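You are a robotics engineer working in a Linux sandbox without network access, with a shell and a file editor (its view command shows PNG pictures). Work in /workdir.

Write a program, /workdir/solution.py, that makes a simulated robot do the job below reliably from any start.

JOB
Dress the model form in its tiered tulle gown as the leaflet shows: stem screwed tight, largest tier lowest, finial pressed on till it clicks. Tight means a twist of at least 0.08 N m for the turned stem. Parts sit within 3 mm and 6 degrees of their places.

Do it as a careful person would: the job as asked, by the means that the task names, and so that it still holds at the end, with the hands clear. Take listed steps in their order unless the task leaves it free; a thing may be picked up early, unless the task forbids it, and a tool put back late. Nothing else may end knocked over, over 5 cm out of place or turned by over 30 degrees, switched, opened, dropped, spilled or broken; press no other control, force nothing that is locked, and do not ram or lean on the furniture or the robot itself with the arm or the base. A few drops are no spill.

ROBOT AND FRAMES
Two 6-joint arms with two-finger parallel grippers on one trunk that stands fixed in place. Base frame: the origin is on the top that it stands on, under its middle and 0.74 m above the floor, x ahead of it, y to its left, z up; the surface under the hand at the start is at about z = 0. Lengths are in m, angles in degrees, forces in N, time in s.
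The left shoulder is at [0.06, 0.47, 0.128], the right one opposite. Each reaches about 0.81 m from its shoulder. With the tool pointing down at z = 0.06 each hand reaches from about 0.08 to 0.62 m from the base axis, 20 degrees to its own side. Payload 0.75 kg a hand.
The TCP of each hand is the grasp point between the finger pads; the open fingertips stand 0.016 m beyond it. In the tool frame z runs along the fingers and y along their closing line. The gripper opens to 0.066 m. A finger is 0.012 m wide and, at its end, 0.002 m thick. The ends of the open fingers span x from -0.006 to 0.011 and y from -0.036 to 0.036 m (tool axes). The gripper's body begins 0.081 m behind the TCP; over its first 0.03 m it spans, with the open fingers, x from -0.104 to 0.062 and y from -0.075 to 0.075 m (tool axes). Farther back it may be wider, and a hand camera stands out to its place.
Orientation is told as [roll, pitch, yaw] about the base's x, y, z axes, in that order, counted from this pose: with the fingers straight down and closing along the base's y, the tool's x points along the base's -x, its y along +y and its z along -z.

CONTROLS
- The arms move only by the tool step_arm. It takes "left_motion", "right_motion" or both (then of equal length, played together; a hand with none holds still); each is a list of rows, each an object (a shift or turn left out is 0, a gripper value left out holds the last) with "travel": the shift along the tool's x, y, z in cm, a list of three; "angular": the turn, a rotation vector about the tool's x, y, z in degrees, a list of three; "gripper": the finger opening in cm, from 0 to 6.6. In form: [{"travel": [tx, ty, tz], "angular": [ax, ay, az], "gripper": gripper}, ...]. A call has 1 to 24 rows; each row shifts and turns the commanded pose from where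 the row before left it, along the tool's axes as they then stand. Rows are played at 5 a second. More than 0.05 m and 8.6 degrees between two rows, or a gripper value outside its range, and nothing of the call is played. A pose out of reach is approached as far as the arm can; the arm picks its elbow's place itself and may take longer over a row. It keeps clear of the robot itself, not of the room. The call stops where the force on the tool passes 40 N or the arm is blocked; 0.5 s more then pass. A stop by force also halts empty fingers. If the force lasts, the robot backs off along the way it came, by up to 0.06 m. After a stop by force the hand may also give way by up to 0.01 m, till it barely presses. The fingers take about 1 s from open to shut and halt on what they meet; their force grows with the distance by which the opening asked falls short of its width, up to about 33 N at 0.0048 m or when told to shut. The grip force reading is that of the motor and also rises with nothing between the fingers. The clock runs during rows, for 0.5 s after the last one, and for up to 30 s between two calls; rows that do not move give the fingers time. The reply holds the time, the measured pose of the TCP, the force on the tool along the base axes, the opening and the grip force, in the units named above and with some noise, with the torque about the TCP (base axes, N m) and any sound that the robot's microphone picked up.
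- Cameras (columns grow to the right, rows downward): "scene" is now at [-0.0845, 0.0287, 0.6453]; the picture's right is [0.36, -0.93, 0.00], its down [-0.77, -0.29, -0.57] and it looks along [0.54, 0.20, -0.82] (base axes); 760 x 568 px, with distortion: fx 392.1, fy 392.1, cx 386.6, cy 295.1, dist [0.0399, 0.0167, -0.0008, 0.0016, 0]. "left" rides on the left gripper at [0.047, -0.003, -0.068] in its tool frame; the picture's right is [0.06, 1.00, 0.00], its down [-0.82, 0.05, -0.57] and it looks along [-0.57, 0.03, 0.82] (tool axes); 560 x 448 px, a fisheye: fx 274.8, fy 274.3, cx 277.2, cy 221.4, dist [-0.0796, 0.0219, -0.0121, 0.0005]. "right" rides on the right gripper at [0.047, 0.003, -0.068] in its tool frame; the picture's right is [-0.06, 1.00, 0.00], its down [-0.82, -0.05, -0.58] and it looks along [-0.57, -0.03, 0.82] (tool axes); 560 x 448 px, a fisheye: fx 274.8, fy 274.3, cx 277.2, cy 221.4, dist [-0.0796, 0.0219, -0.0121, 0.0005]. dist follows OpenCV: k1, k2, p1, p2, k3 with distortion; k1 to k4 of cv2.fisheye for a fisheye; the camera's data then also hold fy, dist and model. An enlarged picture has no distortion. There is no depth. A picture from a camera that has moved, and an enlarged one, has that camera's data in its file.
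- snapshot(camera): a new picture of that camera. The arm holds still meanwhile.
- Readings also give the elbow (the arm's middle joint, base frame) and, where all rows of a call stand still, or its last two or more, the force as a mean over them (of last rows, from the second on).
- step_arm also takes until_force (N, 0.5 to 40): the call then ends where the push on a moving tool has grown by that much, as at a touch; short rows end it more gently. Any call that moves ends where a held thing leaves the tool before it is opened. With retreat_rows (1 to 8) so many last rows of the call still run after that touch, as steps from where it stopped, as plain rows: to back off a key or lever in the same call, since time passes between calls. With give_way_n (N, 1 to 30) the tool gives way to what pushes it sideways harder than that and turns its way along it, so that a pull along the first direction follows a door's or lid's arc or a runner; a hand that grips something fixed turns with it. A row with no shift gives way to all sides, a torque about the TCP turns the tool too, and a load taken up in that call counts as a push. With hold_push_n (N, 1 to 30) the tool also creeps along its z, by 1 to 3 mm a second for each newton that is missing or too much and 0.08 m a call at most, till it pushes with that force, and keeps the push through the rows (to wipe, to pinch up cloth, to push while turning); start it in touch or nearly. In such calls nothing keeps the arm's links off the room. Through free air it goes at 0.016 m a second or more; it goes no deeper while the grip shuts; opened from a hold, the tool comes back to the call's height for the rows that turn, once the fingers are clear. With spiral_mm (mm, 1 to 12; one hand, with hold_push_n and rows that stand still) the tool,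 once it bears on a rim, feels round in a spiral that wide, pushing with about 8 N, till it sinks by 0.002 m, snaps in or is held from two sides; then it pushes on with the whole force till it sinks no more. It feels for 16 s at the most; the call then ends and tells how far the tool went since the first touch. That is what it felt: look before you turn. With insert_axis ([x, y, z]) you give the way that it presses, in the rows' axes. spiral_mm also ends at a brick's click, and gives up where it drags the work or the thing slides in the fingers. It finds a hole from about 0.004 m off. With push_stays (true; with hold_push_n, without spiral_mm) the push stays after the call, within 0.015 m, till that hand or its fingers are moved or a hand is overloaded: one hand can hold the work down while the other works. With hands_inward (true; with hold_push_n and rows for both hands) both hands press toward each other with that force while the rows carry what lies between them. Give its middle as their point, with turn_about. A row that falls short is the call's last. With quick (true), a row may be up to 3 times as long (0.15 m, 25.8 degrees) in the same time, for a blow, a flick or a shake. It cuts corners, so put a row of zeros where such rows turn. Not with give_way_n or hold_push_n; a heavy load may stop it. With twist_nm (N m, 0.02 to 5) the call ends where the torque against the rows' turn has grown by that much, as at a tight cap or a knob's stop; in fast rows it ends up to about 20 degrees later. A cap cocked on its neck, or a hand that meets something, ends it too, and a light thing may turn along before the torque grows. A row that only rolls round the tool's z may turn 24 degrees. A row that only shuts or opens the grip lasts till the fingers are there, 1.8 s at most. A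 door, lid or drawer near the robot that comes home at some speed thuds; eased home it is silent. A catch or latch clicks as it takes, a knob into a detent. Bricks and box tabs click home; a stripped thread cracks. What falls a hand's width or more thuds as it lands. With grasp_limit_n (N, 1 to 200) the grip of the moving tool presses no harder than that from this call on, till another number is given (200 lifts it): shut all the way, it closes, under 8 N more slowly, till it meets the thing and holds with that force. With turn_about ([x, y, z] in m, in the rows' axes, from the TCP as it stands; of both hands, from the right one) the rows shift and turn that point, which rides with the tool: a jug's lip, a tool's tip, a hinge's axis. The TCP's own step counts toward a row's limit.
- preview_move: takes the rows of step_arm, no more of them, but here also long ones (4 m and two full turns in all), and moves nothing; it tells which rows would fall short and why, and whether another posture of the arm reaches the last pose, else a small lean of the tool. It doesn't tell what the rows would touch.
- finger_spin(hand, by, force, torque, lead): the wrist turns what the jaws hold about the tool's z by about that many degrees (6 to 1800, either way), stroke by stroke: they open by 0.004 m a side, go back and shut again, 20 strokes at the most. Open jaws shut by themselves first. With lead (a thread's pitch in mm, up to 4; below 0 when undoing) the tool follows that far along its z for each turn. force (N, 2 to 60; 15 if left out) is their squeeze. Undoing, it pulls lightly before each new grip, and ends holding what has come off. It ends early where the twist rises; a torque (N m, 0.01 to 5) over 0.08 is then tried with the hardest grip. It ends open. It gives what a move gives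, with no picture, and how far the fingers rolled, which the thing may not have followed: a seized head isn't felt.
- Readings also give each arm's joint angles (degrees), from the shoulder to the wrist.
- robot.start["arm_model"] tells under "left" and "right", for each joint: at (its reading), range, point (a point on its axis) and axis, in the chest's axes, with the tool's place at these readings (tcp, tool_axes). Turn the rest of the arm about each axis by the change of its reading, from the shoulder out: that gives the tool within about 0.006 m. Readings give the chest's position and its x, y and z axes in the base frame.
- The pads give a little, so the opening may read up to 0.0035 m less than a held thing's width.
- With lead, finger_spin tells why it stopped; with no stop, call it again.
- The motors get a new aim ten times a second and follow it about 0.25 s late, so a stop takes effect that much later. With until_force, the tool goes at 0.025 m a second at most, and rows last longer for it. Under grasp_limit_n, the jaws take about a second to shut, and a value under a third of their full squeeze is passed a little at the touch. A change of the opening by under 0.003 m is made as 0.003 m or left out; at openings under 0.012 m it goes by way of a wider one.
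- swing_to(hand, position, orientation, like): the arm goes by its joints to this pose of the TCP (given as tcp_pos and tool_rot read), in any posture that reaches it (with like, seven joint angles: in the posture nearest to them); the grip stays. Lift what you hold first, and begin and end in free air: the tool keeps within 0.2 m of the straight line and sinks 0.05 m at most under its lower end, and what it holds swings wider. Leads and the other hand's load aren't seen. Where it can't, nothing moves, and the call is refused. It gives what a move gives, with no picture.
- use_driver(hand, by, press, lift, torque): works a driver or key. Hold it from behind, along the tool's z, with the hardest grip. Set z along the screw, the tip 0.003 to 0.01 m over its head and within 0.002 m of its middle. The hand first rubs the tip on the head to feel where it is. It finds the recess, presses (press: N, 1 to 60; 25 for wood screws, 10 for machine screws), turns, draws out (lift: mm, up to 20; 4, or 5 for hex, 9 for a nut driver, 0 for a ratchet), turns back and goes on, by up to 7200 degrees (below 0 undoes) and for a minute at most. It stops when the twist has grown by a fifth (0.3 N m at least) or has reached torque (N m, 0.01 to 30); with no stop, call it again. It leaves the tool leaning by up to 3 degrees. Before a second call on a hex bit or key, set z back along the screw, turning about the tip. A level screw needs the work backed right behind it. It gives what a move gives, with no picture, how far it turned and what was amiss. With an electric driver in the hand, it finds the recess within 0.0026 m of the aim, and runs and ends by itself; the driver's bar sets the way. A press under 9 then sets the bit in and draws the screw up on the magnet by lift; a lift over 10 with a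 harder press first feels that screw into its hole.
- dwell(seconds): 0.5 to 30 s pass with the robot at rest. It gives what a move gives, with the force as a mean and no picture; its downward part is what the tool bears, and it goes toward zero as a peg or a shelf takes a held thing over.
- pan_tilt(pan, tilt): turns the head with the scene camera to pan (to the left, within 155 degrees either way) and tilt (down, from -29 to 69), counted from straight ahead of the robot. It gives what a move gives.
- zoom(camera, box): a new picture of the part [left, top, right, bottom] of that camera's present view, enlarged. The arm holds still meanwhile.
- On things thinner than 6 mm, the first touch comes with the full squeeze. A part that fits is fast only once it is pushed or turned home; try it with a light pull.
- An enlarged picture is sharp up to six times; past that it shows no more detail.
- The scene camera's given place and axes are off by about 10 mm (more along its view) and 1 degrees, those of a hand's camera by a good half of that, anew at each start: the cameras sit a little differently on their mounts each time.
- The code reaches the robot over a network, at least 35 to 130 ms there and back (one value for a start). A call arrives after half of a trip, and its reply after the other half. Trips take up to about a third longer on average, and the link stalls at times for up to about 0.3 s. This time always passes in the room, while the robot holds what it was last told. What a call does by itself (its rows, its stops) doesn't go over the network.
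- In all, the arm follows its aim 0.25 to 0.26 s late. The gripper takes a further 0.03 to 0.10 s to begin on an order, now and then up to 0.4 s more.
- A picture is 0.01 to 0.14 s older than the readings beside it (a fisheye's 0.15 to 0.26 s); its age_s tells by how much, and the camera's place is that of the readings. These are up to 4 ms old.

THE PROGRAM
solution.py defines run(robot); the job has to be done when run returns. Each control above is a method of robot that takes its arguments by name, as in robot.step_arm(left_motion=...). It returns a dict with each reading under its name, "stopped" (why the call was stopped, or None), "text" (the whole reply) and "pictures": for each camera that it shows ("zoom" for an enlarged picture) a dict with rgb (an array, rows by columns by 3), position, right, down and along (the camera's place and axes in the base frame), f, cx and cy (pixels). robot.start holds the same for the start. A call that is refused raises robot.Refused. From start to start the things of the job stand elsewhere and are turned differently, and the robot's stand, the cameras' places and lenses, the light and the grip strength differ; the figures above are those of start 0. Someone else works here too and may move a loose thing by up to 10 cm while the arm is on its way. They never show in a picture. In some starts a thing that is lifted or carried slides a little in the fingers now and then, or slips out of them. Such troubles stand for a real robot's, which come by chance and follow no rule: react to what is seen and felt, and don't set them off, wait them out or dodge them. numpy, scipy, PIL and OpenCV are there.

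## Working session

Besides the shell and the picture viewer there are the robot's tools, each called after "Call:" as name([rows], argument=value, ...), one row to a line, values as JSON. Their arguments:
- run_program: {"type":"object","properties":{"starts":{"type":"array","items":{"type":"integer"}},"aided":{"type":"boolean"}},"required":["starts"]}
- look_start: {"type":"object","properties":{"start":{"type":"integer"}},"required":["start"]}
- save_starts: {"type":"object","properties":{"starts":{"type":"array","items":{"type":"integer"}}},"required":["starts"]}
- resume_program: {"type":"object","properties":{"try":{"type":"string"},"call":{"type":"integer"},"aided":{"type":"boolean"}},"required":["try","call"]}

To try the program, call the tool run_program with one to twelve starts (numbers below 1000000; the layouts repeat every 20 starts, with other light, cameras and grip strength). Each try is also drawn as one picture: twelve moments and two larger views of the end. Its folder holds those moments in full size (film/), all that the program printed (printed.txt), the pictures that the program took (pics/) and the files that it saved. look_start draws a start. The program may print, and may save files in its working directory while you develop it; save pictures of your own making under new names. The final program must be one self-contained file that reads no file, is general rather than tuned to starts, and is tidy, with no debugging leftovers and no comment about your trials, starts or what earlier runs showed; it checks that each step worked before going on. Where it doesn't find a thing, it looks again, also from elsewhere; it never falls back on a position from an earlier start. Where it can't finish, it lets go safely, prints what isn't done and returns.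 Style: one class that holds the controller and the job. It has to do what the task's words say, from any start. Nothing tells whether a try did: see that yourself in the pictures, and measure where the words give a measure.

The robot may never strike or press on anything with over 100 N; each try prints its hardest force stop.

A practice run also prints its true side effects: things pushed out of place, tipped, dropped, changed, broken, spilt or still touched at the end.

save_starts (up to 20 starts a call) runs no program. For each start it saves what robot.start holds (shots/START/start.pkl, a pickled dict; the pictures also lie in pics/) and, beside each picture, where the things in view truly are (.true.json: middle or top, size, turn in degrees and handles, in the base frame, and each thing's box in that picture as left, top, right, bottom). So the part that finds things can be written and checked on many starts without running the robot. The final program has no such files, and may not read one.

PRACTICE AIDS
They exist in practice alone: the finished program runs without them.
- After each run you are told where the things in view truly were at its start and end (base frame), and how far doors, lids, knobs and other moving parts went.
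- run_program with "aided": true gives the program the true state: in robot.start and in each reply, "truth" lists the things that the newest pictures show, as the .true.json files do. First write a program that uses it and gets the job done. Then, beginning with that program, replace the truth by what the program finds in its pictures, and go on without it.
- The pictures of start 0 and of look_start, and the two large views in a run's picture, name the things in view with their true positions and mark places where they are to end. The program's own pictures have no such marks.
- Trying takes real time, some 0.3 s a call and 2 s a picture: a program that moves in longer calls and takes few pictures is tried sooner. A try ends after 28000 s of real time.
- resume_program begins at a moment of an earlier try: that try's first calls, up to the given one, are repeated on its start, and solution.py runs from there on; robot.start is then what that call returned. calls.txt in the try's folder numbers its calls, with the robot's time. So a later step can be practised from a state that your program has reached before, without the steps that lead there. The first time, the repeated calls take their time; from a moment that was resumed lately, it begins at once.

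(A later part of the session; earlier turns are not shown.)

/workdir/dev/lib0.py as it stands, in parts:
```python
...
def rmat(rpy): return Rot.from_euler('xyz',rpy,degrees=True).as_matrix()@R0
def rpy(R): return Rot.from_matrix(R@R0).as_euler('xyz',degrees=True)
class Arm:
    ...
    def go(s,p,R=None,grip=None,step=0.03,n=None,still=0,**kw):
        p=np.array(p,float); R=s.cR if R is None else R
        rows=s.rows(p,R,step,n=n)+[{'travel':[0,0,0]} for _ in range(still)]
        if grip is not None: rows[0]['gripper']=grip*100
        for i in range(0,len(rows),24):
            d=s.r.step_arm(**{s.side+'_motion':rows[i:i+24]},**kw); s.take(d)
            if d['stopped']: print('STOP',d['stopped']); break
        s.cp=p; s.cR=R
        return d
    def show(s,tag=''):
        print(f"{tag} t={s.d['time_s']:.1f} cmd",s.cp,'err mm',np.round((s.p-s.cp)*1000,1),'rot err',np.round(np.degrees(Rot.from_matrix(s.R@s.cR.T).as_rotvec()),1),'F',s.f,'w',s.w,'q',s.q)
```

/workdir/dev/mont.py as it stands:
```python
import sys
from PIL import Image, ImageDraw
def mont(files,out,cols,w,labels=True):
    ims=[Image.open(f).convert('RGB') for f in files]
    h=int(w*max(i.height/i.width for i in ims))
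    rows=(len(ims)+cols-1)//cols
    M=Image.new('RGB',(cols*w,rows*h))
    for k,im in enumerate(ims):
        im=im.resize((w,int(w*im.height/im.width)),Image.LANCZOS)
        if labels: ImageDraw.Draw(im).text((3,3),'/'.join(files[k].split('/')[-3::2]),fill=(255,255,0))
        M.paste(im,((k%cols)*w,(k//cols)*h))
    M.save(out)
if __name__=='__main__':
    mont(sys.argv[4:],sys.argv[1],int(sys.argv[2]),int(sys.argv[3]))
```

```bash
cd /workdir && head -70 runs/003_start0/printed.txt | cut -c1-260; ls runs/003_start0/pics; cd runs/003_start0/pics; python3 /workdir/dev/mont.py /workdir/view/a.png 2 760 $(ls *.png | tail -4); cat $(ls *.json | tail -4)
```

```text
/workdir/runs/003_start0 True
time_s: 0.8
left_tcp_pos: [0.3635, 0.4387, 0.3155]
left_tool_rot: [0.0, 0.4, 0.0]
left_force: [1.6, 0.4, 1.6]
left_mean force: [0.95, -0.01, 1.44]
left_ft_torque: [-0.01, 0.13, -0.03]
left_grip_width: 0.0659
left_finger_force: 0.0
left_joint angles: [5.8, -7.9, 0.0, 82.1, 0.1, 106.2, 5.9]
left_elbow: [0.0781, 0.4679, 0.4329]
right_tcp_pos: [0.3959, -0.4698, 0.2041]
right_tool_rot: [-0.1, 0.6, 0.3]
right_force: [-0.5, -0.5, 0.5]
right_mean force: [0.44, 0.0, 0.59]
right_ft_torque: [0.03, 0.08, -0.02]
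right_grip_width: 0.0659
right_finger_force: 0.0
right_joint angles: [0.1, -3.8, 0.0, 99.1, -0.1, 85.4, -0.2]
right_elbow: [0.0988, -0.4701, 0.4309]
left joints allow a turn about the tool's z of: [180.0, -170.0]
chest position: [-0.0001, -0.0, 0.1279]
chest axes: [[1.0, 0.0, 0.0], [0.0, 1.0, 0.0], [0.0, 0.0, 1.0]]
head pan, tilt: [20.8, 55.0]
dict_keys(['stopped', 'text', 'time_s', 'left_tcp_pos', 'left_tool_rot', 'left_force', 'left_mean force', 'left_ft_torque', 'left_grip_width', 'left_finger_force', 'left_joint angles', 'left_elbow', 'right_tcp_pos', 'right_tool_rot', 'right_force', 'right_mean
zero t=0.8 cmd [0.3632 0.4388 0.3156] err mm [ 0.3 -0.1 -0.1] rot err [0. 0. 0.] F [1.6 0.4 1.6] w 0.0659 q [  5.8  -7.9   0.   82.1   0.1 106.2   5.9]
zero t=1.6 cmd [0.3632 0.4388 0.3156] err mm [ 0.3 -0.1 -0.2] rot err [0. 0. 0.] F [2.2 0.  2.1] w 0.0659 q [  5.8  -7.9   0.   82.1   0.1 106.2   5.9]
zero t=2.3 cmd [0.3632 0.4388 0.3156] err mm [ 0.2 -0.1 -0.3] rot err [0. 0. 0.] F [ 1.2 -0.6  1.6] w 0.0659 q [  5.9  -7.9   0.   82.1   0.1 106.2   5.9]
zero t=3.1 cmd [0.3632 0.4388 0.3156] err mm [ 0.2 -0.1 -0.4] rot err [0. 0. 0.] F [ 2.4 -0.1  1.7] w 0.0659 q [  5.9  -7.9   0.   82.1   0.1 106.2   5.9]
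far t=6.1 cmd [0.288 0.11  0.2  ] err mm [-1.2  4.1 -0.6] rot err [ 0.9  0.1 -0. ] F [-2.5  2.7 -2.2] w 0.0659 q [57.7 12.9  0.  78.6 -0.4 89.3 57.7]
0.6003806591033936 time_s: 6.1
left_tcp_pos: [0.2868, 0.1141, 0.1994]
left_tool_rot: [0.9, 0.1, 0.0]
left_force: [-2.5, 2.7, -2.2]
left_ft_torque: [0.08, 0.05, -0.07]
left_grip_width: 0.0659
left_finger_force: 0.0
left_
zero t=6.9 cmd [0.288 0.11  0.2  ] err mm [-1.2  2.8 -0.7] rot err [ 0.8  0.1 -0. ] F [-1.1  2.9 -1.2] w 0.0659 q [57.7 13.1  0.  78.4 -0.4 89.3 57.7]
zero t=7.7 cmd [0.288 0.11  0.2  ] err mm [-1.1  2.6 -0.6] rot err [0.8 0.  0. ] F [-2.7  3.2 -0.7] w 0.0659 q [57.7 13.1  0.  78.4 -0.4 89.3 57.7]
dwell t=11.2 cmd [0.288 0.11  0.2  ] err mm [-0.7  1.8 -0.1] rot err [0.7 0.  0. ] F [-1.8  2.4 -1.7] w 0.0659 q [57.8 13.2  0.  78.2 -0.4 89.2 57.7]
ax0 1 t=12.0 cmd [0.289 0.11  0.2  ] err mm [-1.7  1.6 -0.1] rot err [ 0.7 -0.1  0. ] F [-1.8  2.7 -1.1] w 0.0659 q [57.8 13.2  0.  78.2 -0.4 89.2 57.7]
ax0 1 t=12.8 cmd [0.29 0.11 0.2 ] err mm [-2.5  1.4 -0.4] rot err [0.7 0.  0. ] F [-2.   3.3 -0.5] w 0.0659 q [57.8 13.2  0.  78.1 -0.4 89.2 57.7]
ax0 1 t=13.6 cmd [0.291 0.11  0.2  ] err mm [-2.8  1.4 -1. ] rot err [0.8 0.  0.1] F [-2.5  2.3 -0.9] w 0.0659 q [57.7 13.3  0.  78.1 -0.4 89.2 57.7]
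ax0 1 t=14.4 cmd [0.292 0.11  0.2  ] err mm [-2.7  1.  -1.7] rot err [0.8 0.  0. ] F [-2.6  3.1 -1.5] w 0.0659 q [57.6 13.6  0.  77.8 -0.4 89.2 57.6]
ax0 1 t=15.1 cmd [0.293 0.11  0.2  ] err mm [-3.   0.8 -1. ] rot err [ 0.7 -0.1  0. ] F [-2.3  2.8 -1.4] w 0.0659 q [57.5 13.6  0.  77.7 -0.4 89.2 57.5]
ax0 1 t=15.9 cmd [0.294 0.11  0.2  ] err mm [-2.6  0.4 -1.2] rot err [ 0.7 -0.1  0. ] F [-2.   3.4 -1.8] w 0.0659 q [57.4 13.8  0.  77.4 -0.4 89.3 57.4]
ax0 -1 t=16.7 cmd [0.293 0.11  0.2  ] err mm [-1.3  0.4 -1.4] rot err [ 0.7 -0.1  0. ] F [-1.7  3.8 -0.7] w 0.0659 q [57.4 13.9  0.  77.4 -0.4 89.2 57.4]
ax0 -1 t=17.5 cmd [0.292 0.11  0.2  ] err mm [-0.2  0.4 -1.4] rot err [ 0.7 -0.1  0. ] F [-0.8  1.6 -1.2] w 0.0659 q [57.4 13.9  0.  77.4 -0.4 89.2 57.4]
ax0 -1 t=18.3 cmd [0.291 0.11  0.2  ] err mm [ 0.8  0.4 -1.4] rot err [ 0.7 -0.1  0. ] F [ 0.4 -1.2  0.7] w 0.0659 q [57.4 13.9  0.  77.4 -0.4 89.2 57.4]
ax0 -1 t=19.1 cmd [0.29 0.11 0.2 ] err mm [ 1.8  0.5 -2.1] rot err [ 0.7 -0.1  0. ] F [ 2.  -1.7  1.3] w 0.0659 q [57.4 13.9  0.  77.5 -0.4 89.1 57.4]
ax0 -1 t=19.8 cmd [0.289 0.11  0.2  ] err mm [ 2.2 -0.1 -2.2] rot err [ 0.7 -0.1  0. ] F [ 1.7 -1.8  1.6] w 0.0659 q [57.5 13.9  0.  77.6 -0.4 89.1 57.5]
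ax0 -1 t=20.6 cmd [0.288 0.11  0.2  ] err mm [ 2.3 -0.3 -2.6] rot err [ 0.7 -0.1  0. ] F [ 1.3 -1.8  0.6] w 0.0659 q [57.6 13.9  0.  77.6 -0.4 89.1 57.6]
ax1 1 t=21.4 cmd [0.288 0.111 0.2  ] err mm [ 1.5 -0.5 -5.5] rot err [ 1.   0.1 -0. ] F [ 2.4 -2.2  1.1] w 0.0659 q [57.6 13.9  0.  78.2 -0.4 88.9 57.6]
ax1 1 t=22.2 cmd [0.288 0.112 0.2  ] err mm [ 1.3 -1.3 -5.9] rot err [ 1.1  0.1 -0. ] F [ 2.  -2.6  1.5] w 0.0659 q [57.6 13.9  0.  78.3 -0.4 88.9 57.6]
ax1 1 t=23.0 cmd [0.288 0.113 0.2  ] err mm [ 1.3 -1.8 -6.4] rot err [ 1.1  0.2 -0. ] F [ 1.5 -3.5  1.7] w 0.0659 q [57.6 13.9  0.  78.3 -0.4 88.9 57.6]
ax1 1 t=23.8 cmd [0.288 0.114 0.2  ] err mm [ 0.6 -2.  -7.7] rot err [ 1.3  0.3 -0. ] F [ 2.5 -3.3  2.1] w 0.0659 q [57.6 13.8  0.  78.7 -0.4 88.8 57.6]
ax1 1 t=24.5 cmd [0.288 0.115 0.2  ] err mm [ 0.4 -2.6 -8.5] rot err [ 1.4  0.4 -0. ] F [ 2.3 -3.2  2.1] w 0.0659 q [57.6 13.8  0.  78.8 -0.4 88.8 57.6]
ax1 1 t=25.3 cmd [0.288 0.116 0.2  ] err mm [ 0.2 -3.2 -9. ] rot err [ 1.5  0.4 -0. ] F [ 2.2 -3.7  1.2] w 0.0659 q [57.6 13.8  0.  78.9 -0.4 88.8 57.6]
ax1 -1 t=26.1 cmd [0.288 0.115 0.2  ] err mm [ 0.4 -2.  -9.1] rot err [ 1.5  0.4 -0. ] F [ 1.4 -2.5  1.5] w 0.0659 q [57.6 13.8  0.  79.  -0.4 88.8 57.6]
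ax1 -1 t=27.0 cmd [0.288 0.114 0.2  ] err mm [ 0.4 -0.9 -9. ] rot err [ 1.5  0.4 -0. ] F [ 0.7 -2.2 -0.7] w 0.0659 q [57.6 13.8  0.  79.  -0.4 88.8 57.6]
ax1 -1 t=27.8 cmd [0.288 0.113 0.2  ] err mm [ 0.5  0.1 -8.9] rot err [ 1.5  0.4 -0. ] F [ 0.3 -0.4 -0.1] w 0.0659 q [57.6 13.8  0.  79.  -0.4 88.8 57.6]
ax1 -1 t=28.6 cmd [0.288 0.112 0.2  ] err mm [ 0.5  1.  -8.7] rot err [ 1.5  0.4 -0. ] F [-0.2  0.1 -1.1] w 0.0659 q [57.6 13.8  0.  79.  -0.4 88.8 57.6]
ax1 -1 t=29.4 cmd [0.288 0.111 0.2  ] err mm [ 0.5  1.7 -8.2] rot err [ 1.4  0.4 -0. ] F [-0.8  1.6 -1.5] w 0.0659 q [57.6 13.8  0.  78.9 -0.4 88.8 57.6]
ax1 -1 t=30.2 cmd [0.288 0.11  0.2  ] err mm [ 0.3  2.3 -7.4] rot err [ 1.3  0.3 -0. ] F [-1.   3.1 -1.3] w 0.0659 q [57.7 13.7  0.  78.7 -0.4 88.8 57.6]
ax2 1 t=31.0 cmd [0.288 0.11  0.201] err mm [ 0.7  1.3 -7.4] rot err [ 1.1  0.2 -0. ] F [-0.3  2.3 -1.4] w 0.0659 q [57.7 13.8  0.  78.5 -0.4 88.8 57.6]
ax2 1 t=31.7 cmd [0.288 0.11  0.202] err mm [ 1.1  0.9 -6. ] rot err [ 1.   0.1 -0. ] F [-2.   2.3 -1.6] w 0.0659 q [57.7 13.8  0.  78.1 -0.4 89.1 57.7]
ax2 1 t=32.5 cmd [0.288 0.11  0.203] err mm [ 0.9  1.2 -6.8] rot err [ 1.1  0.1 -0. ] F [-0.5  2.6 -1.4] w 0.0659 q [57.7 13.8  0.  78.  -0.4 89.2 57.7]
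ax2 1 t=33.3 cmd [0.288 0.11  0.204] err mm [ 1.1  0.8 -5.6] rot err [ 1.   0.1 -0. ] F [-0.8  2.6 -0.5] w 0.0659 q [57.7 13.8  0.  77.6 -0.4 89.5 57.7]
ax2 1 t=34.1 cmd [0.288 0.11  0.205] err mm [ 1.1  0.8 -6.4] rot err [ 1.   0.1 -0. ] F [-0.6  2.1 -2. ] w 0.0659 q [57.7 13.8  0.  77.6 -0.4 89.5 57.7]
000_left.json
000_left.png
000_right.json
000_right.png
000_scene.json
000_scene.png
052_scene.json
052_scene.png
053_left.json
053_left.png
054_zoom.json
054_zoom.png
055_zoom.json
055_zoom.png
{"position": [-0.0845, 0.0287, 0.6453], "right": [0.3554, -0.9347, 0.0], "down": [-0.7652, -0.291, -0.5743], "along": [0.5368, 0.2041, -0.8187], "f": 392.1, "cx": 386.6, "cy": 295.1, "fy": 392.1, "dist": [0.0399, 0.0167, -0.0008, 0.0016, 0], "model": "radial", "age_s": 0.113}{"position": [0.2424, 0.1068, 0.2655], "right": [-0.0609, 0.998, 0.0129], "down": [0.8155, 0.0423, 0.5772], "along": [0.5756, 0.0456, -0.8165], "f": 274.8, "cx": 277.2, "cy": 221.4, "fy": 274.3, "dist": [-0.0796, 0.0219, -0.0121, 0.0005], "model": "fisheye", "age_s": 0.224}{"position": [0.2424, 0.1068, 0.2654], "right": [-0.0609, 0.998, 0.0129], "down": [0.8155, 0.0423, 0.5772], "along": [0.5756, 0.0456, -0.8165], "f": 681.8, "cx": 270.9, "cy": 343.7, "age_s": 0.237}{"position": [-0.0845, 0.0287, 0.6453], "right": [0.3554, -0.9347, 0.0], "down": [-0.7652, -0.291, -0.5743], "along": [0.5368, 0.2041, -0.8187], "f": 1127.5, "cx": 256.6, "cy": 554.2, "age_s": 0.119}
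```

View /workdir/view/a.png

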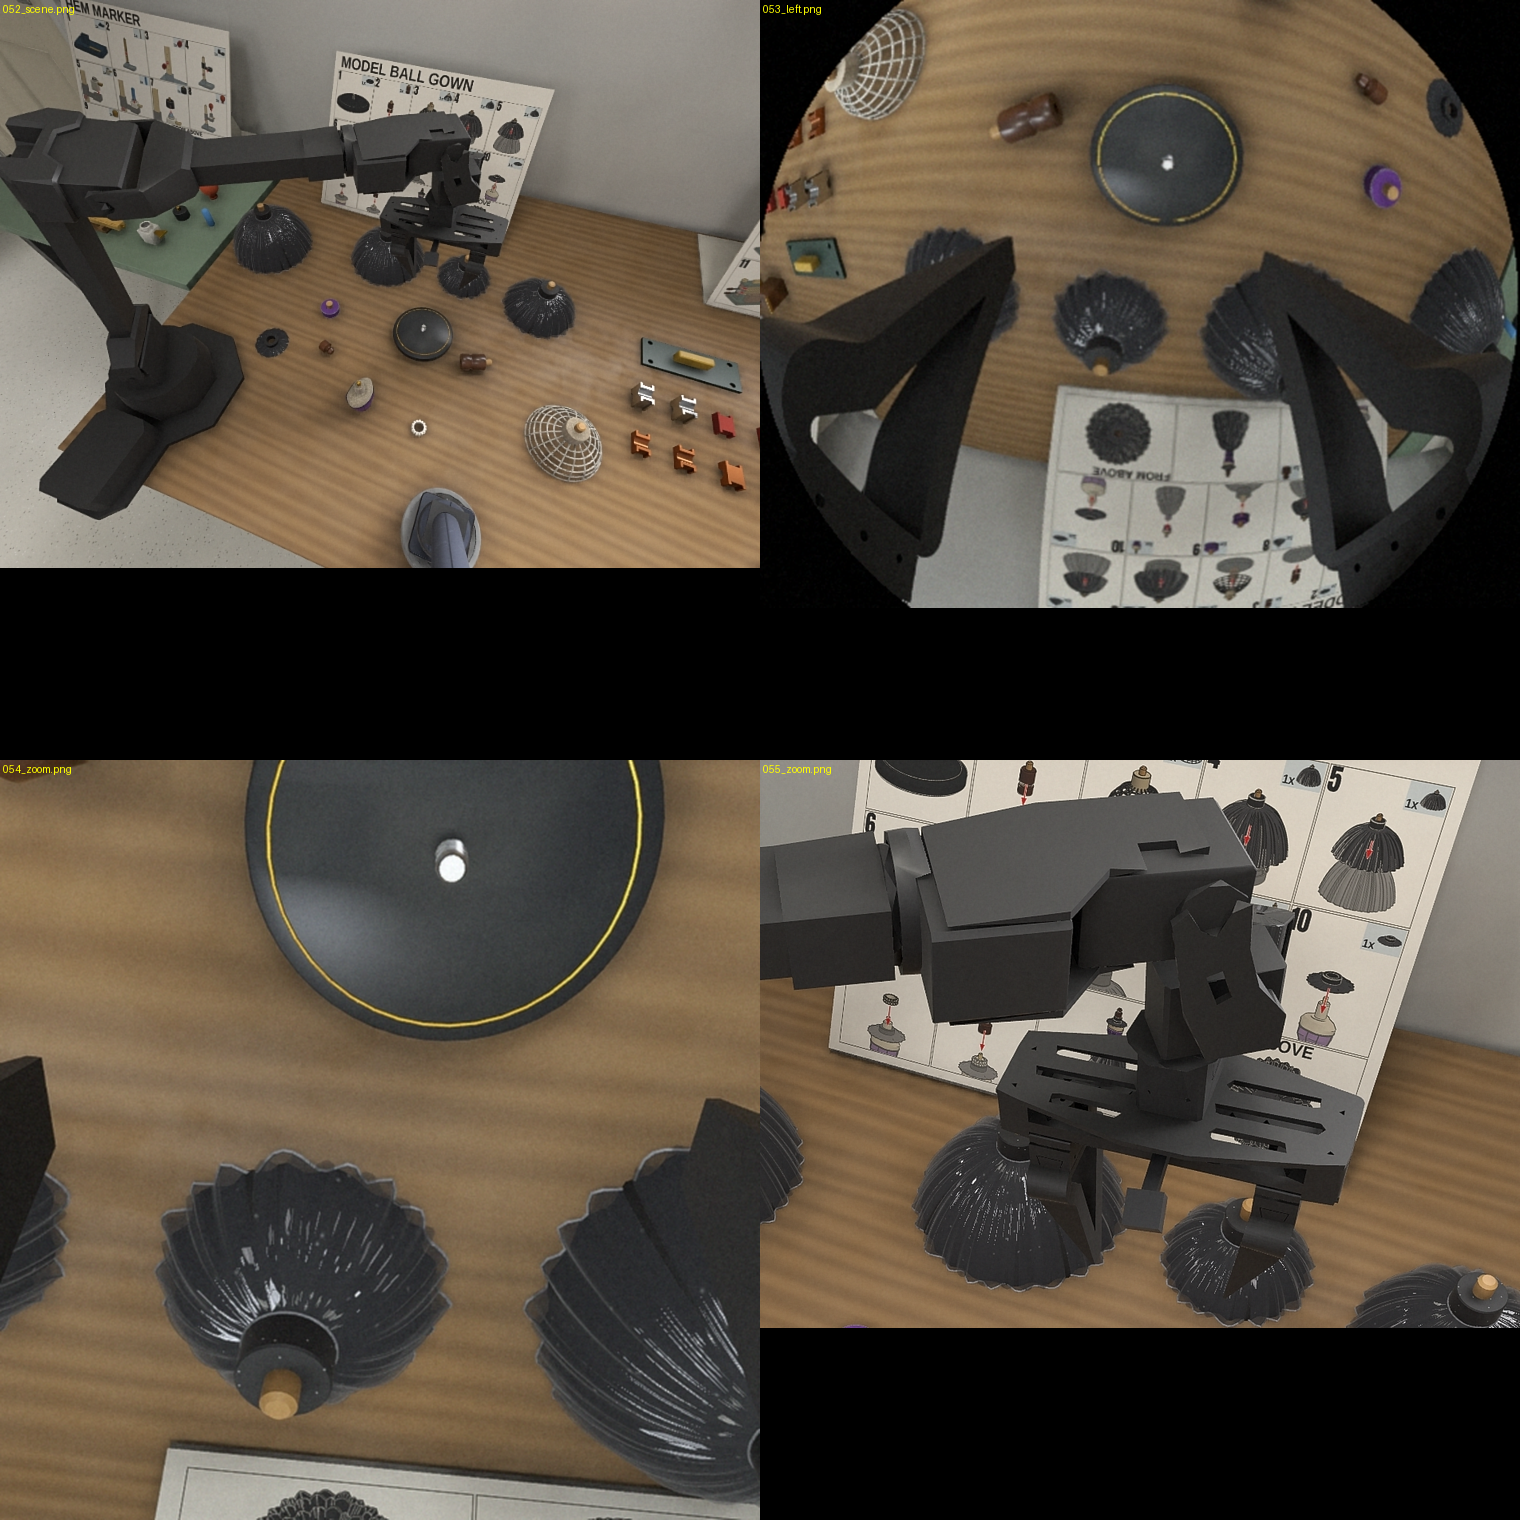

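```bash
cd /workdir && pip list 2>/dev/null | head -40; which gcc g++ cc; head -30 runs/003_start0/printed.txt | grep dict_keys; cat > dev/kin0.py <<'EOF'
import numpy as np, pickle
from scipy.spatial.transform import Rotation as Rot
d=pickle.load(open('/workdir/shots/0/start.pkl','rb'))
np.set_printoptions(precision=4, suppress=True, linewidth=200)
for side in('left','right'):
    m=d['arm_model'][side]
    def fk(q):
        T=np.eye(4);pts=[];axs=[]
        for i in range(7):
            a=np.array(m['axis'][i]);p=np.array(m['point'][i])
            pts.append(T[:3,:3]@p+T[:3,3]);axs.append(T[:3,:3]@a)
            if np.linalg.norm(a)<.5: continue
            R=Rot.from_rotvec(a/np.linalg.norm(a)*np.radians(q[i]-m['at'][i])).as_matrix()
            M=np.eye(4);M[:3,:3]=R;M[:3,3]=p-R@p;T=T@M
        return np.array(pts),np.array(axs),T[:3,:3]@m['tcp']+T[:3,3],T[:3,:3]@np.array(m['tool_axes']).T
    for x in fk(np.zeros(7)): print(x)
EOF
python3 dev/kin0.py
```

```text
dict_keys(['stopped', 'text', 'time_s', 'left_tcp_pos', 'left_tool_rot', 'left_force', 'left_mean force', 'left_ft_torque', 'left_grip_width', 'left_finger_force', 'left_joint angles', 'left_elbow', 'right_tcp_pos', 'right_tool_rot', 'right_force', 'right_mean force', 'right_ft_torque', 'right_grip_width', 'right_finger_force', 'right_joint angles', 'right_elbow', "left joints allow a turn about the tool's z of", 'chest position', 'chest axes', 'head pan, tilt', 'pictures']) [] 0.2007431983947754
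[[ 0.06    0.47   -0.048 ]
 [ 0.06    0.47   -0.    ]
 [ 0.06    0.47   -0.    ]
 [ 0.1196  0.47    0.3001]
 [ 0.1197  0.47    0.5   ]
 [ 0.1197  0.47    0.6   ]
 [ 0.1197  0.47    0.7047]]
[[ 0.      0.     -1.    ]
 [-0.      1.      0.    ]
 [ 0.      0.      0.    ]
 [-0.      1.      0.    ]
 [-0.     -0.     -1.    ]
 [-0.      1.     -0.    ]
 [-0.0002 -0.0001 -1.    ]]
[0.1196 0.4701 0.7997]
[[ 1.      0.0008 -0.0006]
 [-0.0008  1.      0.0001]
 [ 0.0006 -0.0001  1.    ]]
[[ 0.06   -0.47   -0.048 ]
 [ 0.06   -0.47    0.    ]
 [ 0.06   -0.47    0.    ]
 [ 0.1195 -0.47    0.3001]
 [ 0.1196 -0.47    0.5001]
 [ 0.1196 -0.47    0.6001]
 [ 0.1196 -0.47    0.7049]]
[[ 0.      0.      1.    ]
 [-0.      1.      0.    ]
 [ 0.      0.      0.    ]
 [-0.      1.      0.    ]
 [ 0.0001  0.      1.    ]
 [ 0.0001  1.     -0.0001]
 [ 0.0001  0.0001  1.    ]]
[ 0.1197 -0.47    0.7999]
[[ 1.     -0.0008 -0.0007]
 [ 0.0008  1.      0.0001]
 [ 0.0007 -0.0001  1.    ]]which: no gcc in (/usr/local/sbin:/usr/local/bin:/usr/sbin:/usr/bin:/sbin:/bin)
which: no g++ in (/usr/local/sbin:/usr/local/bin:/usr/sbin:/usr/bin:/sbin:/bin)
which: no cc in (/usr/local/sbin:/usr/local/bin:/usr/sbin:/usr/bin:/sbin:/bin)
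```

```bash
cd /workdir && cat > dev/kin.py <<'EOF'
import numpy as np
from scipy.spatial.transform import Rotation as Rot
UP=np.hypot(0.05955,0.3); OFF=np.arctan2(0.05955,0.3)
def Rz(a): c,s=np.cos(a),np.sin(a); return np.array([[c,-s,0],[s,c,0],[0,0,1]])
def Ry(a): c,s=np.cos(a),np.sin(a); return np.array([[c,0,s],[0,1,0],[-s,0,c]])
def Rx(a): c,s=np.cos(a),np.sin(a); return np.array([[1,0,0],[0,c,-s],[0,s,c]])
def shoulder(side): return np.array([0.06,0.47 if side=='left' else -0.47,0.128])
def fk(side,q):
    q=np.radians(q); sg=-1 if side=='left' else 1
    R1=Rz(sg*q[0])@Ry(q[1]); e=shoulder(side)+R1@[0.05955,0,0.3]
    R2=R1@Ry(q[3]); w=e+R2[:,2]*0.3
    R=R2@Rz(sg*q[4])@Ry(q[5])@Rz(sg*q[6])
    return w+R[:,2]*0.2,R,e,w
def ik(side,p,R):
    sg=-1 if side=='left' else 1
    v=p-0.2*R[:,2]-shoulder(side); r=np.hypot(v[0],v[1]); d=np.linalg.norm(v)
    if d>UP+0.3-1e-4: return None
    az=np.arctan2(v[1],v[0])
    a=np.arctan2(r,v[2])-np.arccos((UP**2+d*d-0.09)/(2*UP*d))
    q1=a-OFF; q3=np.pi-np.arccos((UP**2+0.09-d*d)/(2*UP*0.3))+OFF
    M=(Rz(az)@Ry(q1+q3)).T@R
    q5=np.arccos(np.clip(M[2,2],-1,1)); q4=np.arctan2(M[1,2],M[0,2]); q6=np.arctan2(M[2,1],-M[2,0])
    return np.degrees([sg*az,q1,0,q3,sg*q4,q5,sg*q6])
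def ok(q,m=3): return q is not None and abs(q[0])<175-m and -104+m<q[1]<70-m and q[3]<178-m and abs(q[4])<175-m and q[5]<126-m and abs(q[6])<175-m
if __name__=='__main__':
    from lib0 import *
    print(ik('left',np.array([0.2868,0.1141,0.1994]),rmat([0.9,0.1,0])), '57.7 12.9  0.  78.6 -0.4 89.3 57.7')
    print(fk('right',[0.08, -3.84, 0.0, 99.08, -0.08, 85.47, -0.24])[:2])
    for z in (0.016,0.05,0.1,0.15,0.2,0.25,0.28,0.3,0.32,0.34,0.36,0.4):
        rs=[r for r in np.arange(0.02,0.8,0.005) if ok(ik('left',np.array([0.06+r,0.47,z]),rmat([0,0,0])))]
        print(z,(round(min(rs),3),round(max(rs),3)) if rs else None)
    head=np.array([-0.085,0.03,0.645])
    for p in ([0.2,0.15,0.35],[0.15,0.1,0.4],[0.1,0.1,0.4],[0.15,0.05,0.4]):
        p=np.array(p); v=head-p; v/=np.linalg.norm(v)
        for name,z in (('under',v),('side',np.cross(v,[0,0,1])*-1)):
            z=z/np.linalg.norm(z); x=np.cross([1,0,0],z); x/=np.linalg.norm(x); R=np.c_[x,np.cross(z,x),z]
            print(p,name,z,ik('left',p,R))
EOF
cd dev && python3 kin.py
```

```text
[57.6803 12.8878  0.     78.5992 -0.3967 89.327  57.687 ] 57.7 12.9  0.  78.6 -0.4 89.3 57.7
(array([ 0.3956, -0.4698,  0.2039]), array([[-0.9999, -0.0057, -0.0124],
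       [-0.0057,  1.    , -0.0014],
       [ 0.0124, -0.0013, -0.9999]]))
0.016 (np.float64(0.02), np.float64(0.595))
0.05 (np.float64(0.02), np.float64(0.59))
0.1 (np.float64(0.02), np.float64(0.58))
0.15 (np.float64(0.02), np.float64(0.56))
0.2 (np.float64(0.02), np.float64(0.54))
0.25 (np.float64(0.02), np.float64(0.51))
0.28 (np.float64(0.02), np.float64(0.49))
0.3 (np.float64(0.03), np.float64(0.475))
0.32 (np.float64(0.05), np.float64(0.45))
0.34 (np.float64(0.075), np.float64(0.425))
0.36 (np.float64(0.11), np.float64(0.395))
0.4 None
[0.2  0.15 0.35] under [-0.6669 -0.2808  0.6903] [  43.9838   16.9282    0.      111.3182  118.8071  130.6171 -166.6129]
[0.2  0.15 0.35] side [ 0.3881 -0.9216 -0.    ] [  65.3049  -39.9742    0.      138.8248  168.0725    9.0427 -168.2165]
[0.15 0.1  0.4 ] under [-0.678  -0.2019  0.7068] [  55.6114   15.1519    0.      103.3961  127.5378  121.8536 -167.1997]
[0.15 0.1  0.4 ] side [ 0.2855 -0.9584 -0.    ] [  79.5452  -34.0229    0.      125.9262 -107.1775    6.42    107.2795]
[0.1 0.1 0.4] under [-0.5875 -0.2223  0.7781] [  64.181    10.451     0.      113.5668  134.4462  118.7846 -173.6784]
[0.1 0.1 0.4] side [ 0.3539 -0.9353 -0.    ] [ 99.55   -33.1632   0.     125.4003 -93.8253  30.3503  94.4305]
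[0.15 0.05 0.4 ] under [-0.691  -0.0588  0.7204] [  60.7948   27.0486    0.       84.9124  131.6127  122.3119 -172.1761]
[0.15 0.05 0.4 ] side [ 0.0848 -0.9964 -0.    ] [  71.6898  -23.7523    0.      118.8343  110.3303   14.3575 -110.9298]
```

```bash
cd /workdir && cat >> dev/lib0.py <<'EOF'
def project(pic,P):
    P=np.atleast_2d(P)-np.array(pic['position']); X=P@np.array([pic['right'],pic['down'],pic['along']]).T
    a=X[:,:2]/X[:,2:]; r=np.linalg.norm(a,axis=1,keepdims=True)+1e-12
    m=pic.get('model'); k=pic.get('dist')
    if m=='fisheye':
        t=np.arctan2(np.linalg.norm(X[:,:2],axis=1,keepdims=True),X[:,2:]); a=X[:,:2]/(np.linalg.norm(X[:,:2],axis=1,keepdims=True)+1e-12)*t*(1+k[0]*t**2+k[1]*t**4+k[2]*t**6+k[3]*t**8)
    elif m=='radial':
        x,y=a[:,:1],a[:,1:]; g=1+k[0]*r**2+k[1]*r**4+k[4]*r**6
        a=np.c_[x*g+2*k[2]*x*y+k[3]*(r*r+2*x*x), y*g+k[2]*(r*r+2*y*y)+2*k[3]*x*y]
    return a*[pic['f'],pic.get('fy',pic['f'])]+[pic['cx'],pic['cy']]
class Rig:
    def __init__(s,robot):
        s.r=robot; s.A={k:Arm(robot,k) for k in('left','right')}; s.log=[]; s.n=0
        pics=robot.start['pictures']; s.full={}
        s.base=dict(pics) if 'left' in pics else pickle.load(open('/workdir/shots/0/start.pkl','rb'))['pictures']
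        s.mount={}
        d0=robot.start if 'left' in pics else pickle.load(open('/workdir/shots/0/start.pkl','rb'))
        for k in('left','right'):
            p=s.base[k]; R=rmat(d0[k+'_tool_rot']); t=np.array(d0[k+'_tcp_pos'])
            s.mount[k]=(R.T@(p['position']-t),R.T@np.array([p['right'],p['down'],p['along']]).T)
        s.truth={t['name']:t for t in robot.start.get('truth',[])}
    def cam(s,c):
        p=dict(s.base[c])
        if c!='scene':
            a=s.A[c]; t,M=s.mount[c]; p['position']=a.p+a.R@t; p['right'],p['down'],p['along']=(a.R@M).T
        return p
    def keep(s,d,c,tag):
        pic=dict(list(d['pictures'].values())[0]); 
        for t in d.get('truth',[]): s.truth[t['name']]=t
        s.log.append(dict(tag=tag,cam=c,pic=pic,truth=d.get('truth'),alltruth=dict(s.truth),arms={k:(a.p.copy(),a.R.copy(),a.q.copy(),a.w) for k,a in s.A.items()}))
        return pic
    def snap(s,c,tag=''): return s.keep(s.r.snapshot(camera=c),c,tag)
    def zoom(s,c,P,rad,tag=''):
        p=s.cam(c); P=np.array(P); u=project(p,P)[0]; H,W=p['rgb'].shape[:2]
        h=max(np.linalg.norm(project(p,P+rad*np.array(p['down']))[0]-u),H/12); w=h*W/H
        h=min(h,H/2-1); w=min(w,W/2-1); u=np.clip(u,[w,h],[W-w,H-h])
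        return s.keep(s.r.zoom(camera=c,box=[int(u[0]-w),int(u[1]-h),int(u[0]+w),int(u[1]+h)]),c,tag)
    def save(s): pickle.dump(s.log,open('log.pkl','wb'))
def settle(a,p,R=None,tol=0.0007,n=5,**kw):
    p=np.array(p,float); R=a.cR if R is None else R
    a.go(p,R,**kw)
    for i in range(n):
        e=p-a.p; er=Rot.from_matrix(R@a.R.T).as_rotvec()
        if np.linalg.norm(e)<tol: break
        a.go(a.cp+e,Rot.from_rotvec(er).as_matrix()@a.cR,still=1)
EOF
cat > dev/e2.py <<'EOF'
import sys; sys.path.insert(0,'/workdir/dev')
from lib0 import *
import kin
def run(robot):
    G=Rig(robot); T0=dict(G.truth)
    for side,names in (('left',['largest tulle tier','large tulle tier','small tulle tier','satin sash','neck ruff','neck finial','model bodice','pearl choker','model form foot','turned stem']),('right',['hoop cage','medium tulle tier'])):
        a=G.A[side]
        for n in names:
            t=T0[n]; c=np.array(t['centre']); top=t['foot_top_z'][1]; sh=kin.shoulder(side)
            az=np.degrees(np.arctan2(c[1]-sh[1],c[0]-sh[0]))
            for k,(h,yaw) in enumerate(((0.12,az),(0.06,az+70),(0.03,az),(0.03,az-70))):
                R=rmat([0,0,yaw]); p=np.r_[c[:2],top+h]
                if k==0: a.go(np.r_[a.cp[:2],0.2]); a.go(np.r_[c[:2],0.2],R)
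                a.go(p,R,still=3)
                if k in(0,2): G.snap(side,n)
                G.zoom(side,np.r_[c[:2],top-0.01] if 'tier' in n and k>0 else c,max(t['size'])*0.5*(1 if k<2 or max(t['size'])<0.06 else 0.5)+0.015,n)
            a.show(n)
        a.go(np.r_[a.cp[:2],0.2]); a.go([0.3,0.47 if side=='left' else -0.47,0.25],rmat([0,0,0]))
    for n,t in T0.items():
        if t['centre'][1]>-0.2: G.zoom('scene',t['centre'],max(t['size'])*0.5+0.02,n)
    G.save()
EOF
cp dev/e2.py solution.py
```

```text
(no output)
```

Call:
run_program(starts=[0], aided=true)

```text
start 0: the program ran to its end; ended at 187 s after 160 calls; force stops 0; side effects: none; picture: runs/004_start0/film.png
truly, at the start (base frame, m): model form foot middle [0.288, 0.11, 0.017], turned -93.0 degrees; hoop cage middle [0.185, -0.145, 0.038], turned 103.0 degrees; largest tulle tier middle [0.391, 0.477, 0.056], turned -140.0 degrees; large tulle tier middle [0.442, 0.234, 0.046], turned 90.0 degrees; medium tulle tier middle [0.421, -0.079, 0.04], turned -79.0 degrees; small tulle tier middle [0.444, 0.072, 0.033], turned 84.0 degrees; satin sash middle [0.279, 0.29, 0.014], turned 141.0 degrees; model bodice middle [0.134, 0.168, 0.04], turned 169.0 degrees; neck ruff middle [0.18, 0.36, 0.006], turned 26.0 degrees; pearl choker middle [0.125, 0.066, 0.004], turned -38.0 degrees; turned stem middle [0.263, 0.007, 0.014], turned 19.0 degrees; neck finial middle [0.199, 0.258, 0.01], turned -110.0 degrees; feed block middle [0.445, -0.5, 0.027], turned -90.0 degrees; rubber buffer middle [0.295, -0.418, 0.007], turned -90.0 degrees; thumb nut middle [0.445, -0.595, 0.008], turned 90.0 degrees; fluter yoke middle [0.39, -0.325, 0.014], turned -90.0 degrees
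truly, at the end (base frame, m): model form foot middle [0.288, 0.11, 0.017], turned -93.0 degrees; hoop cage middle [0.185, -0.145, 0.038], turned 103.0 degrees; largest tulle tier middle [0.391, 0.477, 0.056], turned -140.0 degrees; large tulle tier middle [0.451, 0.257, 0.046], turned 91.0 degrees; medium tulle tier middle [0.421, -0.079, 0.04], turned -79.0 degrees; small tulle tier middle [0.444, 0.072, 0.033], turned 84.0 degrees; satin sash middle [0.279, 0.29, 0.014], turned 141.0 degrees; model bodice middle [0.134, 0.168, 0.04], turned 169.0 degrees; neck ruff middle [0.18, 0.36, 0.006], turned 26.0 degrees; pearl choker middle [0.125, 0.066, 0.004], turned -38.0 degrees; turned stem middle [0.263, 0.007, 0.014], turned 19.0 degrees; neck finial middle [0.199, 0.258, 0.01], turned -110.0 degrees; rubber buffer middle [0.295, -0.418, 0.007], turned -90.0 degrees; half bearing middle [0.22, -0.418, 0.008], turned -90.0 degrees; rubber buffer middle [0.295, -0.362, 0.007], turned -90.0 degrees; feed block middle [0.445, -0.5, 0.027], turned -90.0 degrees
largest tulle tier t=13.5 cmd [0.391 0.477 0.142] err mm [ 0.2 -0.1  3.2] rot err [-0.2 -0.3  0.4] F [-0.6  0.   2.1] w 0.0659 q [ -1.3  -3.2   0.  109.9   0.1  73.1 -69.7]
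large tulle tier t=27.6 cmd [0.442 0.234 0.122] err mm [0.6 0.8 2.2] rot err [ 0.3 -0.4  0.3] F [-1.1  1.   0.2] w 0.0659 q [ 31.8  19.5   0.   83.5  -0.5  76.9 -69.5]
small tulle tier t=41.7 cmd [0.444 0.072 0.095] err mm [-0.1 17.8 -4.3] rot err [ 0.8  0.1 -6. ] F [ 1.8 -1.6  0.6] w 0.0659 q [ 44.9  41.5   0.   52.9  -0.5  86.2 -77.1]
satin sash t=57.0 cmd [0.279 0.29  0.058] err mm [24.2 33.6  1.3] rot err [ 0.1 -0.4 -6.3] F [ 0.1 -0.7  1. ] w 0.0659 q [ 31.2  -4.1   0.  129.3  -0.3  54.6 -84.3]
neck ruff t=70.2 cmd [0.18  0.36  0.041] err mm [32.4 43.   1.7] rot err [-0.3 -0.5 51.4] F [-1.3  0.2  0.7] w 0.0659 q [ 23.9 -25.1   0.  152.6  -0.3  52.  -37.1]
neck finial t=85.4 cmd [0.199 0.258 0.05 ] err mm [104.7  95.6   1.9] rot err [-0.2 -0.4 51.3] F [-0.5 -0.9  1.1] w 0.0659 q [ 25.6  -5.7   0.  132.8  -0.3  52.6 -49.7]
model bodice t=100.0 cmd [0.134 0.168 0.11 ] err mm [199.2  80.    1.7] rot err [-0.1 -0.4 51.5] F [ 0.7 -0.6  1.3] w 0.0659 q [ 39.3   2.7   0.  109.5  -0.4  67.6 -55.3]
pearl choker t=115.0 cmd [0.125 0.066 0.038] err mm [282.2 111.2   1.1] rot err [ 0.  -0.5 51.5] F [-0.1  0.8  1.5] w 0.0659 q [ 40.4  25.9   0.   90.4  -0.6  63.5 -58.9]
model form foot t=130.9 cmd [0.288 0.11  0.063] err mm [186.3 222.1   1.4] rot err [ 0.  -0.3 51.6] F [ 0.8 -0.3  0.3] w 0.0659 q [ 18.5  20.8   0.   93.4  -0.3  65.5 -57.5]
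turned stem t=145.8 cmd [0.263 0.007 0.057] err mm [277.2 241.7   0.6] rot err [-0.  -0.3 51.5] F [0.7 0.4 1.6] w 0.0659 q [ 24.8  39.    0.   63.7  -0.3  77.1 -59.9]
hoop cage t=166.7 cmd [ 0.185 -0.145  0.106] err mm [ 1.7 -0.3 -0.7] rot err [-0.3 -0.8  0.4] F [0.7 0.8 1.5] w 0.0659 q [ 69.2   2.7   0.  110.9  -0.9  66.5  70.1]
medium tulle tier t=181.4 cmd [ 0.421 -0.079  0.109] err mm [  0.5  -1.1 -17. ] rot err [-1.9  0.7  0.3] F [ 3.5  3.2 -0.3] w 0.0659 q [47.4 40.3  0.  54.8 -0.7 86.8 69.9]
```

```bash
cd /workdir; head -30 runs/004_start0/calls.txt | cut -c1-200; python3 - <<'EOF'
import pickle,sys,numpy as np
sys.path.insert(0,'dev')
from lib0 import *
L=pickle.load(open('runs/004_start0/log.pkl','rb'))
for i,e in enumerate(L[:34]):
    a=e['arms']['left']; print(i,e['tag'],a[0],np.round(rpy(a[1]),1),e['alltruth']['large tulle tier']['centre'])
EOF
```

```text
1 1.6 s step_arm
2 2.5 s step_arm
3 4.1 s step_arm
4 4.2 s snapshot
5 4.3 s zoom
6 7.3 s step_arm
7 7.3 s zoom
8 10.3 s step_arm
9 10.4 s snapshot
10 10.5 s zoom
11 13.5 s step_arm
12 13.6 s zoom
13 14.5 s step_arm
14 16.9 s step_arm
15 18.3 s step_arm
16 18.4 s snapshot
17 18.5 s zoom
18 21.5 s step_arm
19 21.5 s zoom
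20 24.5 s step_arm
21 24.6 s snapshot
22 24.7 s zoom
23 27.6 s step_arm
24 27.7 s zoom
25 28.9 s step_arm
26 30.9 s step_arm
27 32.3 s step_arm
28 32.4 s snapshot
29 32.5 s zoom
30 35.5 s step_arm
0 largest tulle tier [0.389  0.4755 0.2291] [-0.1  0.3  1.2] [0.442, 0.234, 0.046]
1 largest tulle tier [0.389  0.4755 0.2291] [-0.1  0.3  1.2] [0.442, 0.234, 0.046]
2 largest tulle tier [0.3915 0.4768 0.1761] [-0.4  0.  70.9] [0.442, 0.234, 0.046]
3 largest tulle tier [0.3916 0.4766 0.1459] [-0.2 -0.4  1.4] [0.442, 0.234, 0.046]
4 largest tulle tier [0.3916 0.4766 0.1459] [-0.2 -0.4  1.4] [0.442, 0.234, 0.046]
5 largest tulle tier [0.3912 0.4769 0.1452] [  0.2  -0.3 -68.4] [0.442, 0.234, 0.046]
6 large tulle tier [0.4401 0.235  0.2105] [  0.3  -0.1 -31.7] [0.442, 0.234, 0.046]
7 large tulle tier [0.4401 0.235  0.2105] [  0.3  -0.1 -31.7] [0.442, 0.234, 0.046]
8 large tulle tier [0.4427 0.2339 0.1557] [ 0.  -0.4 38.2] [0.442, 0.234, 0.046]
9 large tulle tier [0.4423 0.2339 0.1252] [  0.3  -0.4 -31.6] [0.442, 0.234, 0.046]
10 large tulle tier [0.4423 0.2339 0.1252] [  0.3  -0.4 -31.6] [0.442, 0.234, 0.046]
11 large tulle tier [0.4426 0.2348 0.1242] [   0.3    0.4 -101.4] [0.442, 0.234, 0.046]
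12 small tulle tier [0.444  0.0901 0.1844] [  0.6   0.  -52.3] [0.442, 0.234, 0.046]
13 small tulle tier [0.444  0.0901 0.1844] [  0.6   0.  -52.3] [0.442, 0.234, 0.046]
14 small tulle tier [0.4439 0.0898 0.1141] [ 1.3  0.1 17.9] [0.442, 0.234, 0.046]
15 small tulle tier [0.4441 0.0896 0.0912] [  0.4   0.6 -51.9] [0.442, 0.234, 0.046]
16 small tulle tier [0.4441 0.0896 0.0912] [  0.4   0.6 -51.9] [0.442, 0.234, 0.046]
17 small tulle tier [0.4439 0.0898 0.0907] [  -0.5    0.6 -122. ] [0.442, 0.234, 0.046]
18 satin sash [0.3013 0.323  0.1516] [  0.6  -0.7 -45.7] [0.442, 0.234, 0.046]
19 satin sash [0.3013 0.323  0.1516] [  0.6  -0.7 -45.7] [0.442, 0.234, 0.046]
20 satin sash [0.3035 0.3231 0.0915] [-0.2 -0.7 24.1] [0.442, 0.234, 0.046]
21 satin sash [0.3041 0.323  0.0601] [  0.5  -0.5 -45.1] [0.442, 0.234, 0.046]
22 satin sash [0.3041 0.323  0.0601] [  0.5  -0.5 -45.1] [0.442, 0.234, 0.046]
23 satin sash [0.3032 0.3236 0.0593] [   0.3    0.2 -115.7] [0.442, 0.234, 0.046]
24 neck ruff [0.2121 0.4042 0.1342] [  0.6  -0.5 -48.9] [0.442, 0.234, 0.046]
25 neck ruff [0.2121 0.4042 0.1342] [  0.6  -0.5 -48.9] [0.442, 0.234, 0.046]
26 neck ruff [0.2133 0.4037 0.0733] [-0.4 -0.8 21.5] [0.442, 0.234, 0.046]
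27 neck ruff [0.2131 0.4033 0.0433] [  0.5  -0.6 -48.2] [0.442, 0.234, 0.046]
28 neck ruff [0.2131 0.4033 0.0433] [  0.5  -0.6 -48.2] [0.442, 0.234, 0.046]
29 neck ruff [0.2124 0.403  0.0427] [  0.5  -0.3 -61.1] [0.442, 0.234, 0.046]
30 neck finial [0.3048 0.3542 0.1443] [ 0.  -0.6 -5.4] [0.442, 0.234, 0.046]
31 neck finial [0.3048 0.3542 0.1443] [ 0.  -0.6 -5.4] [0.442, 0.234, 0.046]
32 neck finial [0.3044 0.3534 0.0835] [-0.5 -0.1 64.4] [0.442, 0.234, 0.046]
33 neck finial [0.3049 0.3533 0.0534] [-0.1 -0.7 -5.5] [0.442, 0.234, 0.046]
```

View /workdir/runs/004_start0/film.png

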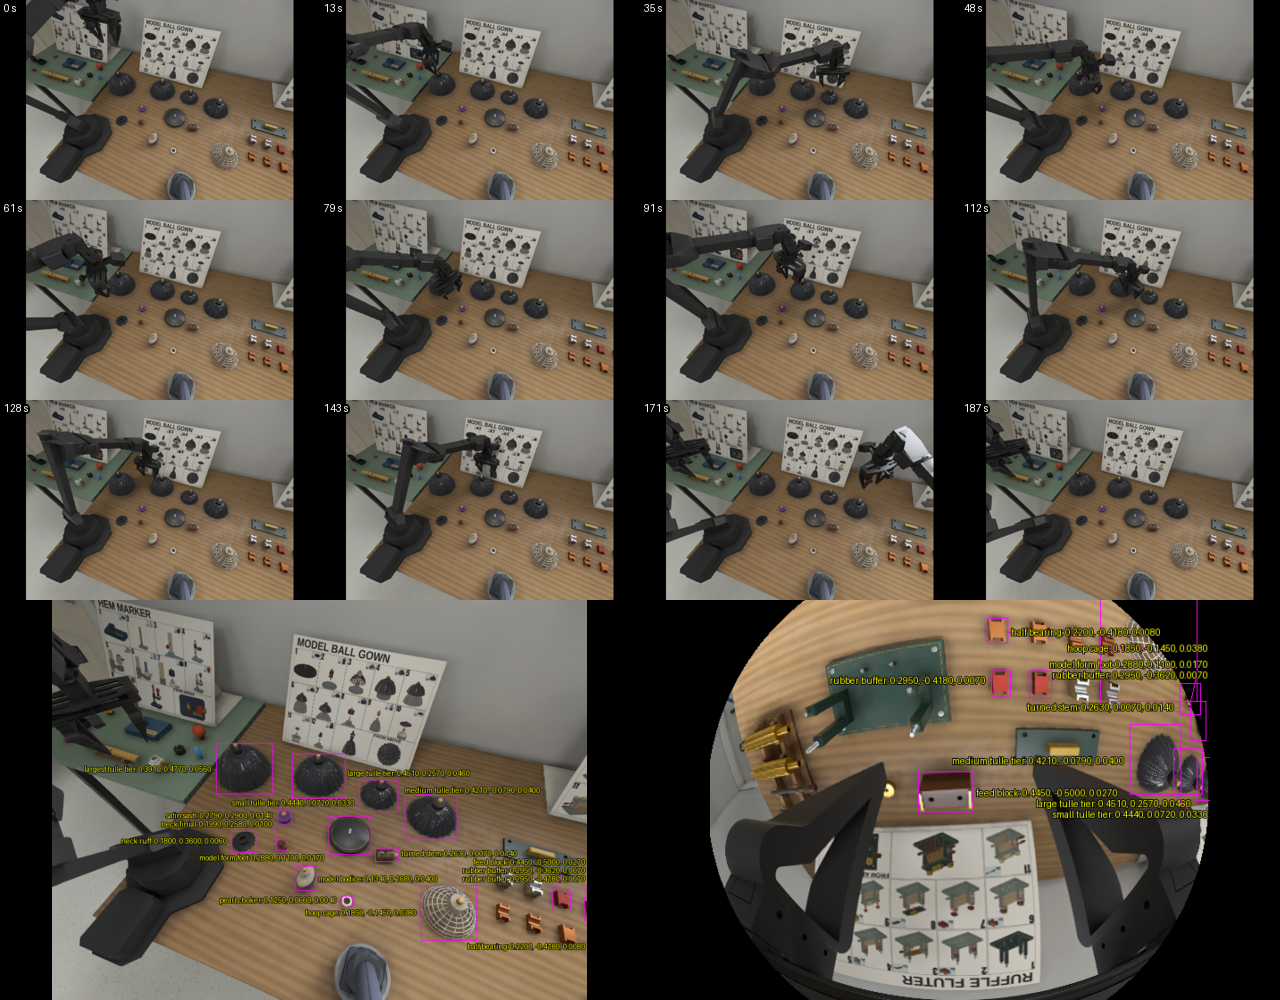

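```bash
cd /workdir && python3 - <<'EOF'
s=open('dev/lib0.py').read()
s=s.replace("""        s.cp=p; s.cR=R
        return d""","""        s.cp=p; s.cR=R
        extra=[l for l in d['text'].split('\\n') if not l.startswith(('time_s','left_','right_','chest','head pan','left joints allow','right joints allow'))]
        if extra: print('   NOTE',extra)
        if d['stopped'] or np.linalg.norm(s.p-p)>0.03 or Rot.from_matrix(s.R@R.T).magnitude()>0.07:
            s.show('RESYNC'); s.cp=s.p.copy(); s.cR=s.R.copy()
        return d""")
open('dev/lib0.py','w').write(s)
s=open('dev/e2.py').read()
s=s.replace("if k==0: a.go(np.r_[a.cp[:2],0.2]); a.go(np.r_[c[:2],0.2],R)","while not kin.ok(kin.ik(side,p+[0,0,0.01],R)): p[2]-=0.005\n                if k==0: a.go(np.r_[a.cp[:2],0.15]); a.go(np.r_[c[:2],0.15],R)")
s=s.replace("az-70","az-50").replace("a.go(np.r_[a.cp[:2],0.2]);","a.go(np.r_[a.cp[:2],0.15]);").replace("a.go([0.3,0.47 if","a.go([0.3,0.3 if side=='left' else -0.3,0.2]); a.go([0.2,0.7 if")
open('dev/e2.py','w').write(s)
EOF
cp dev/e2.py solution.py
```

```text
(no output)
```

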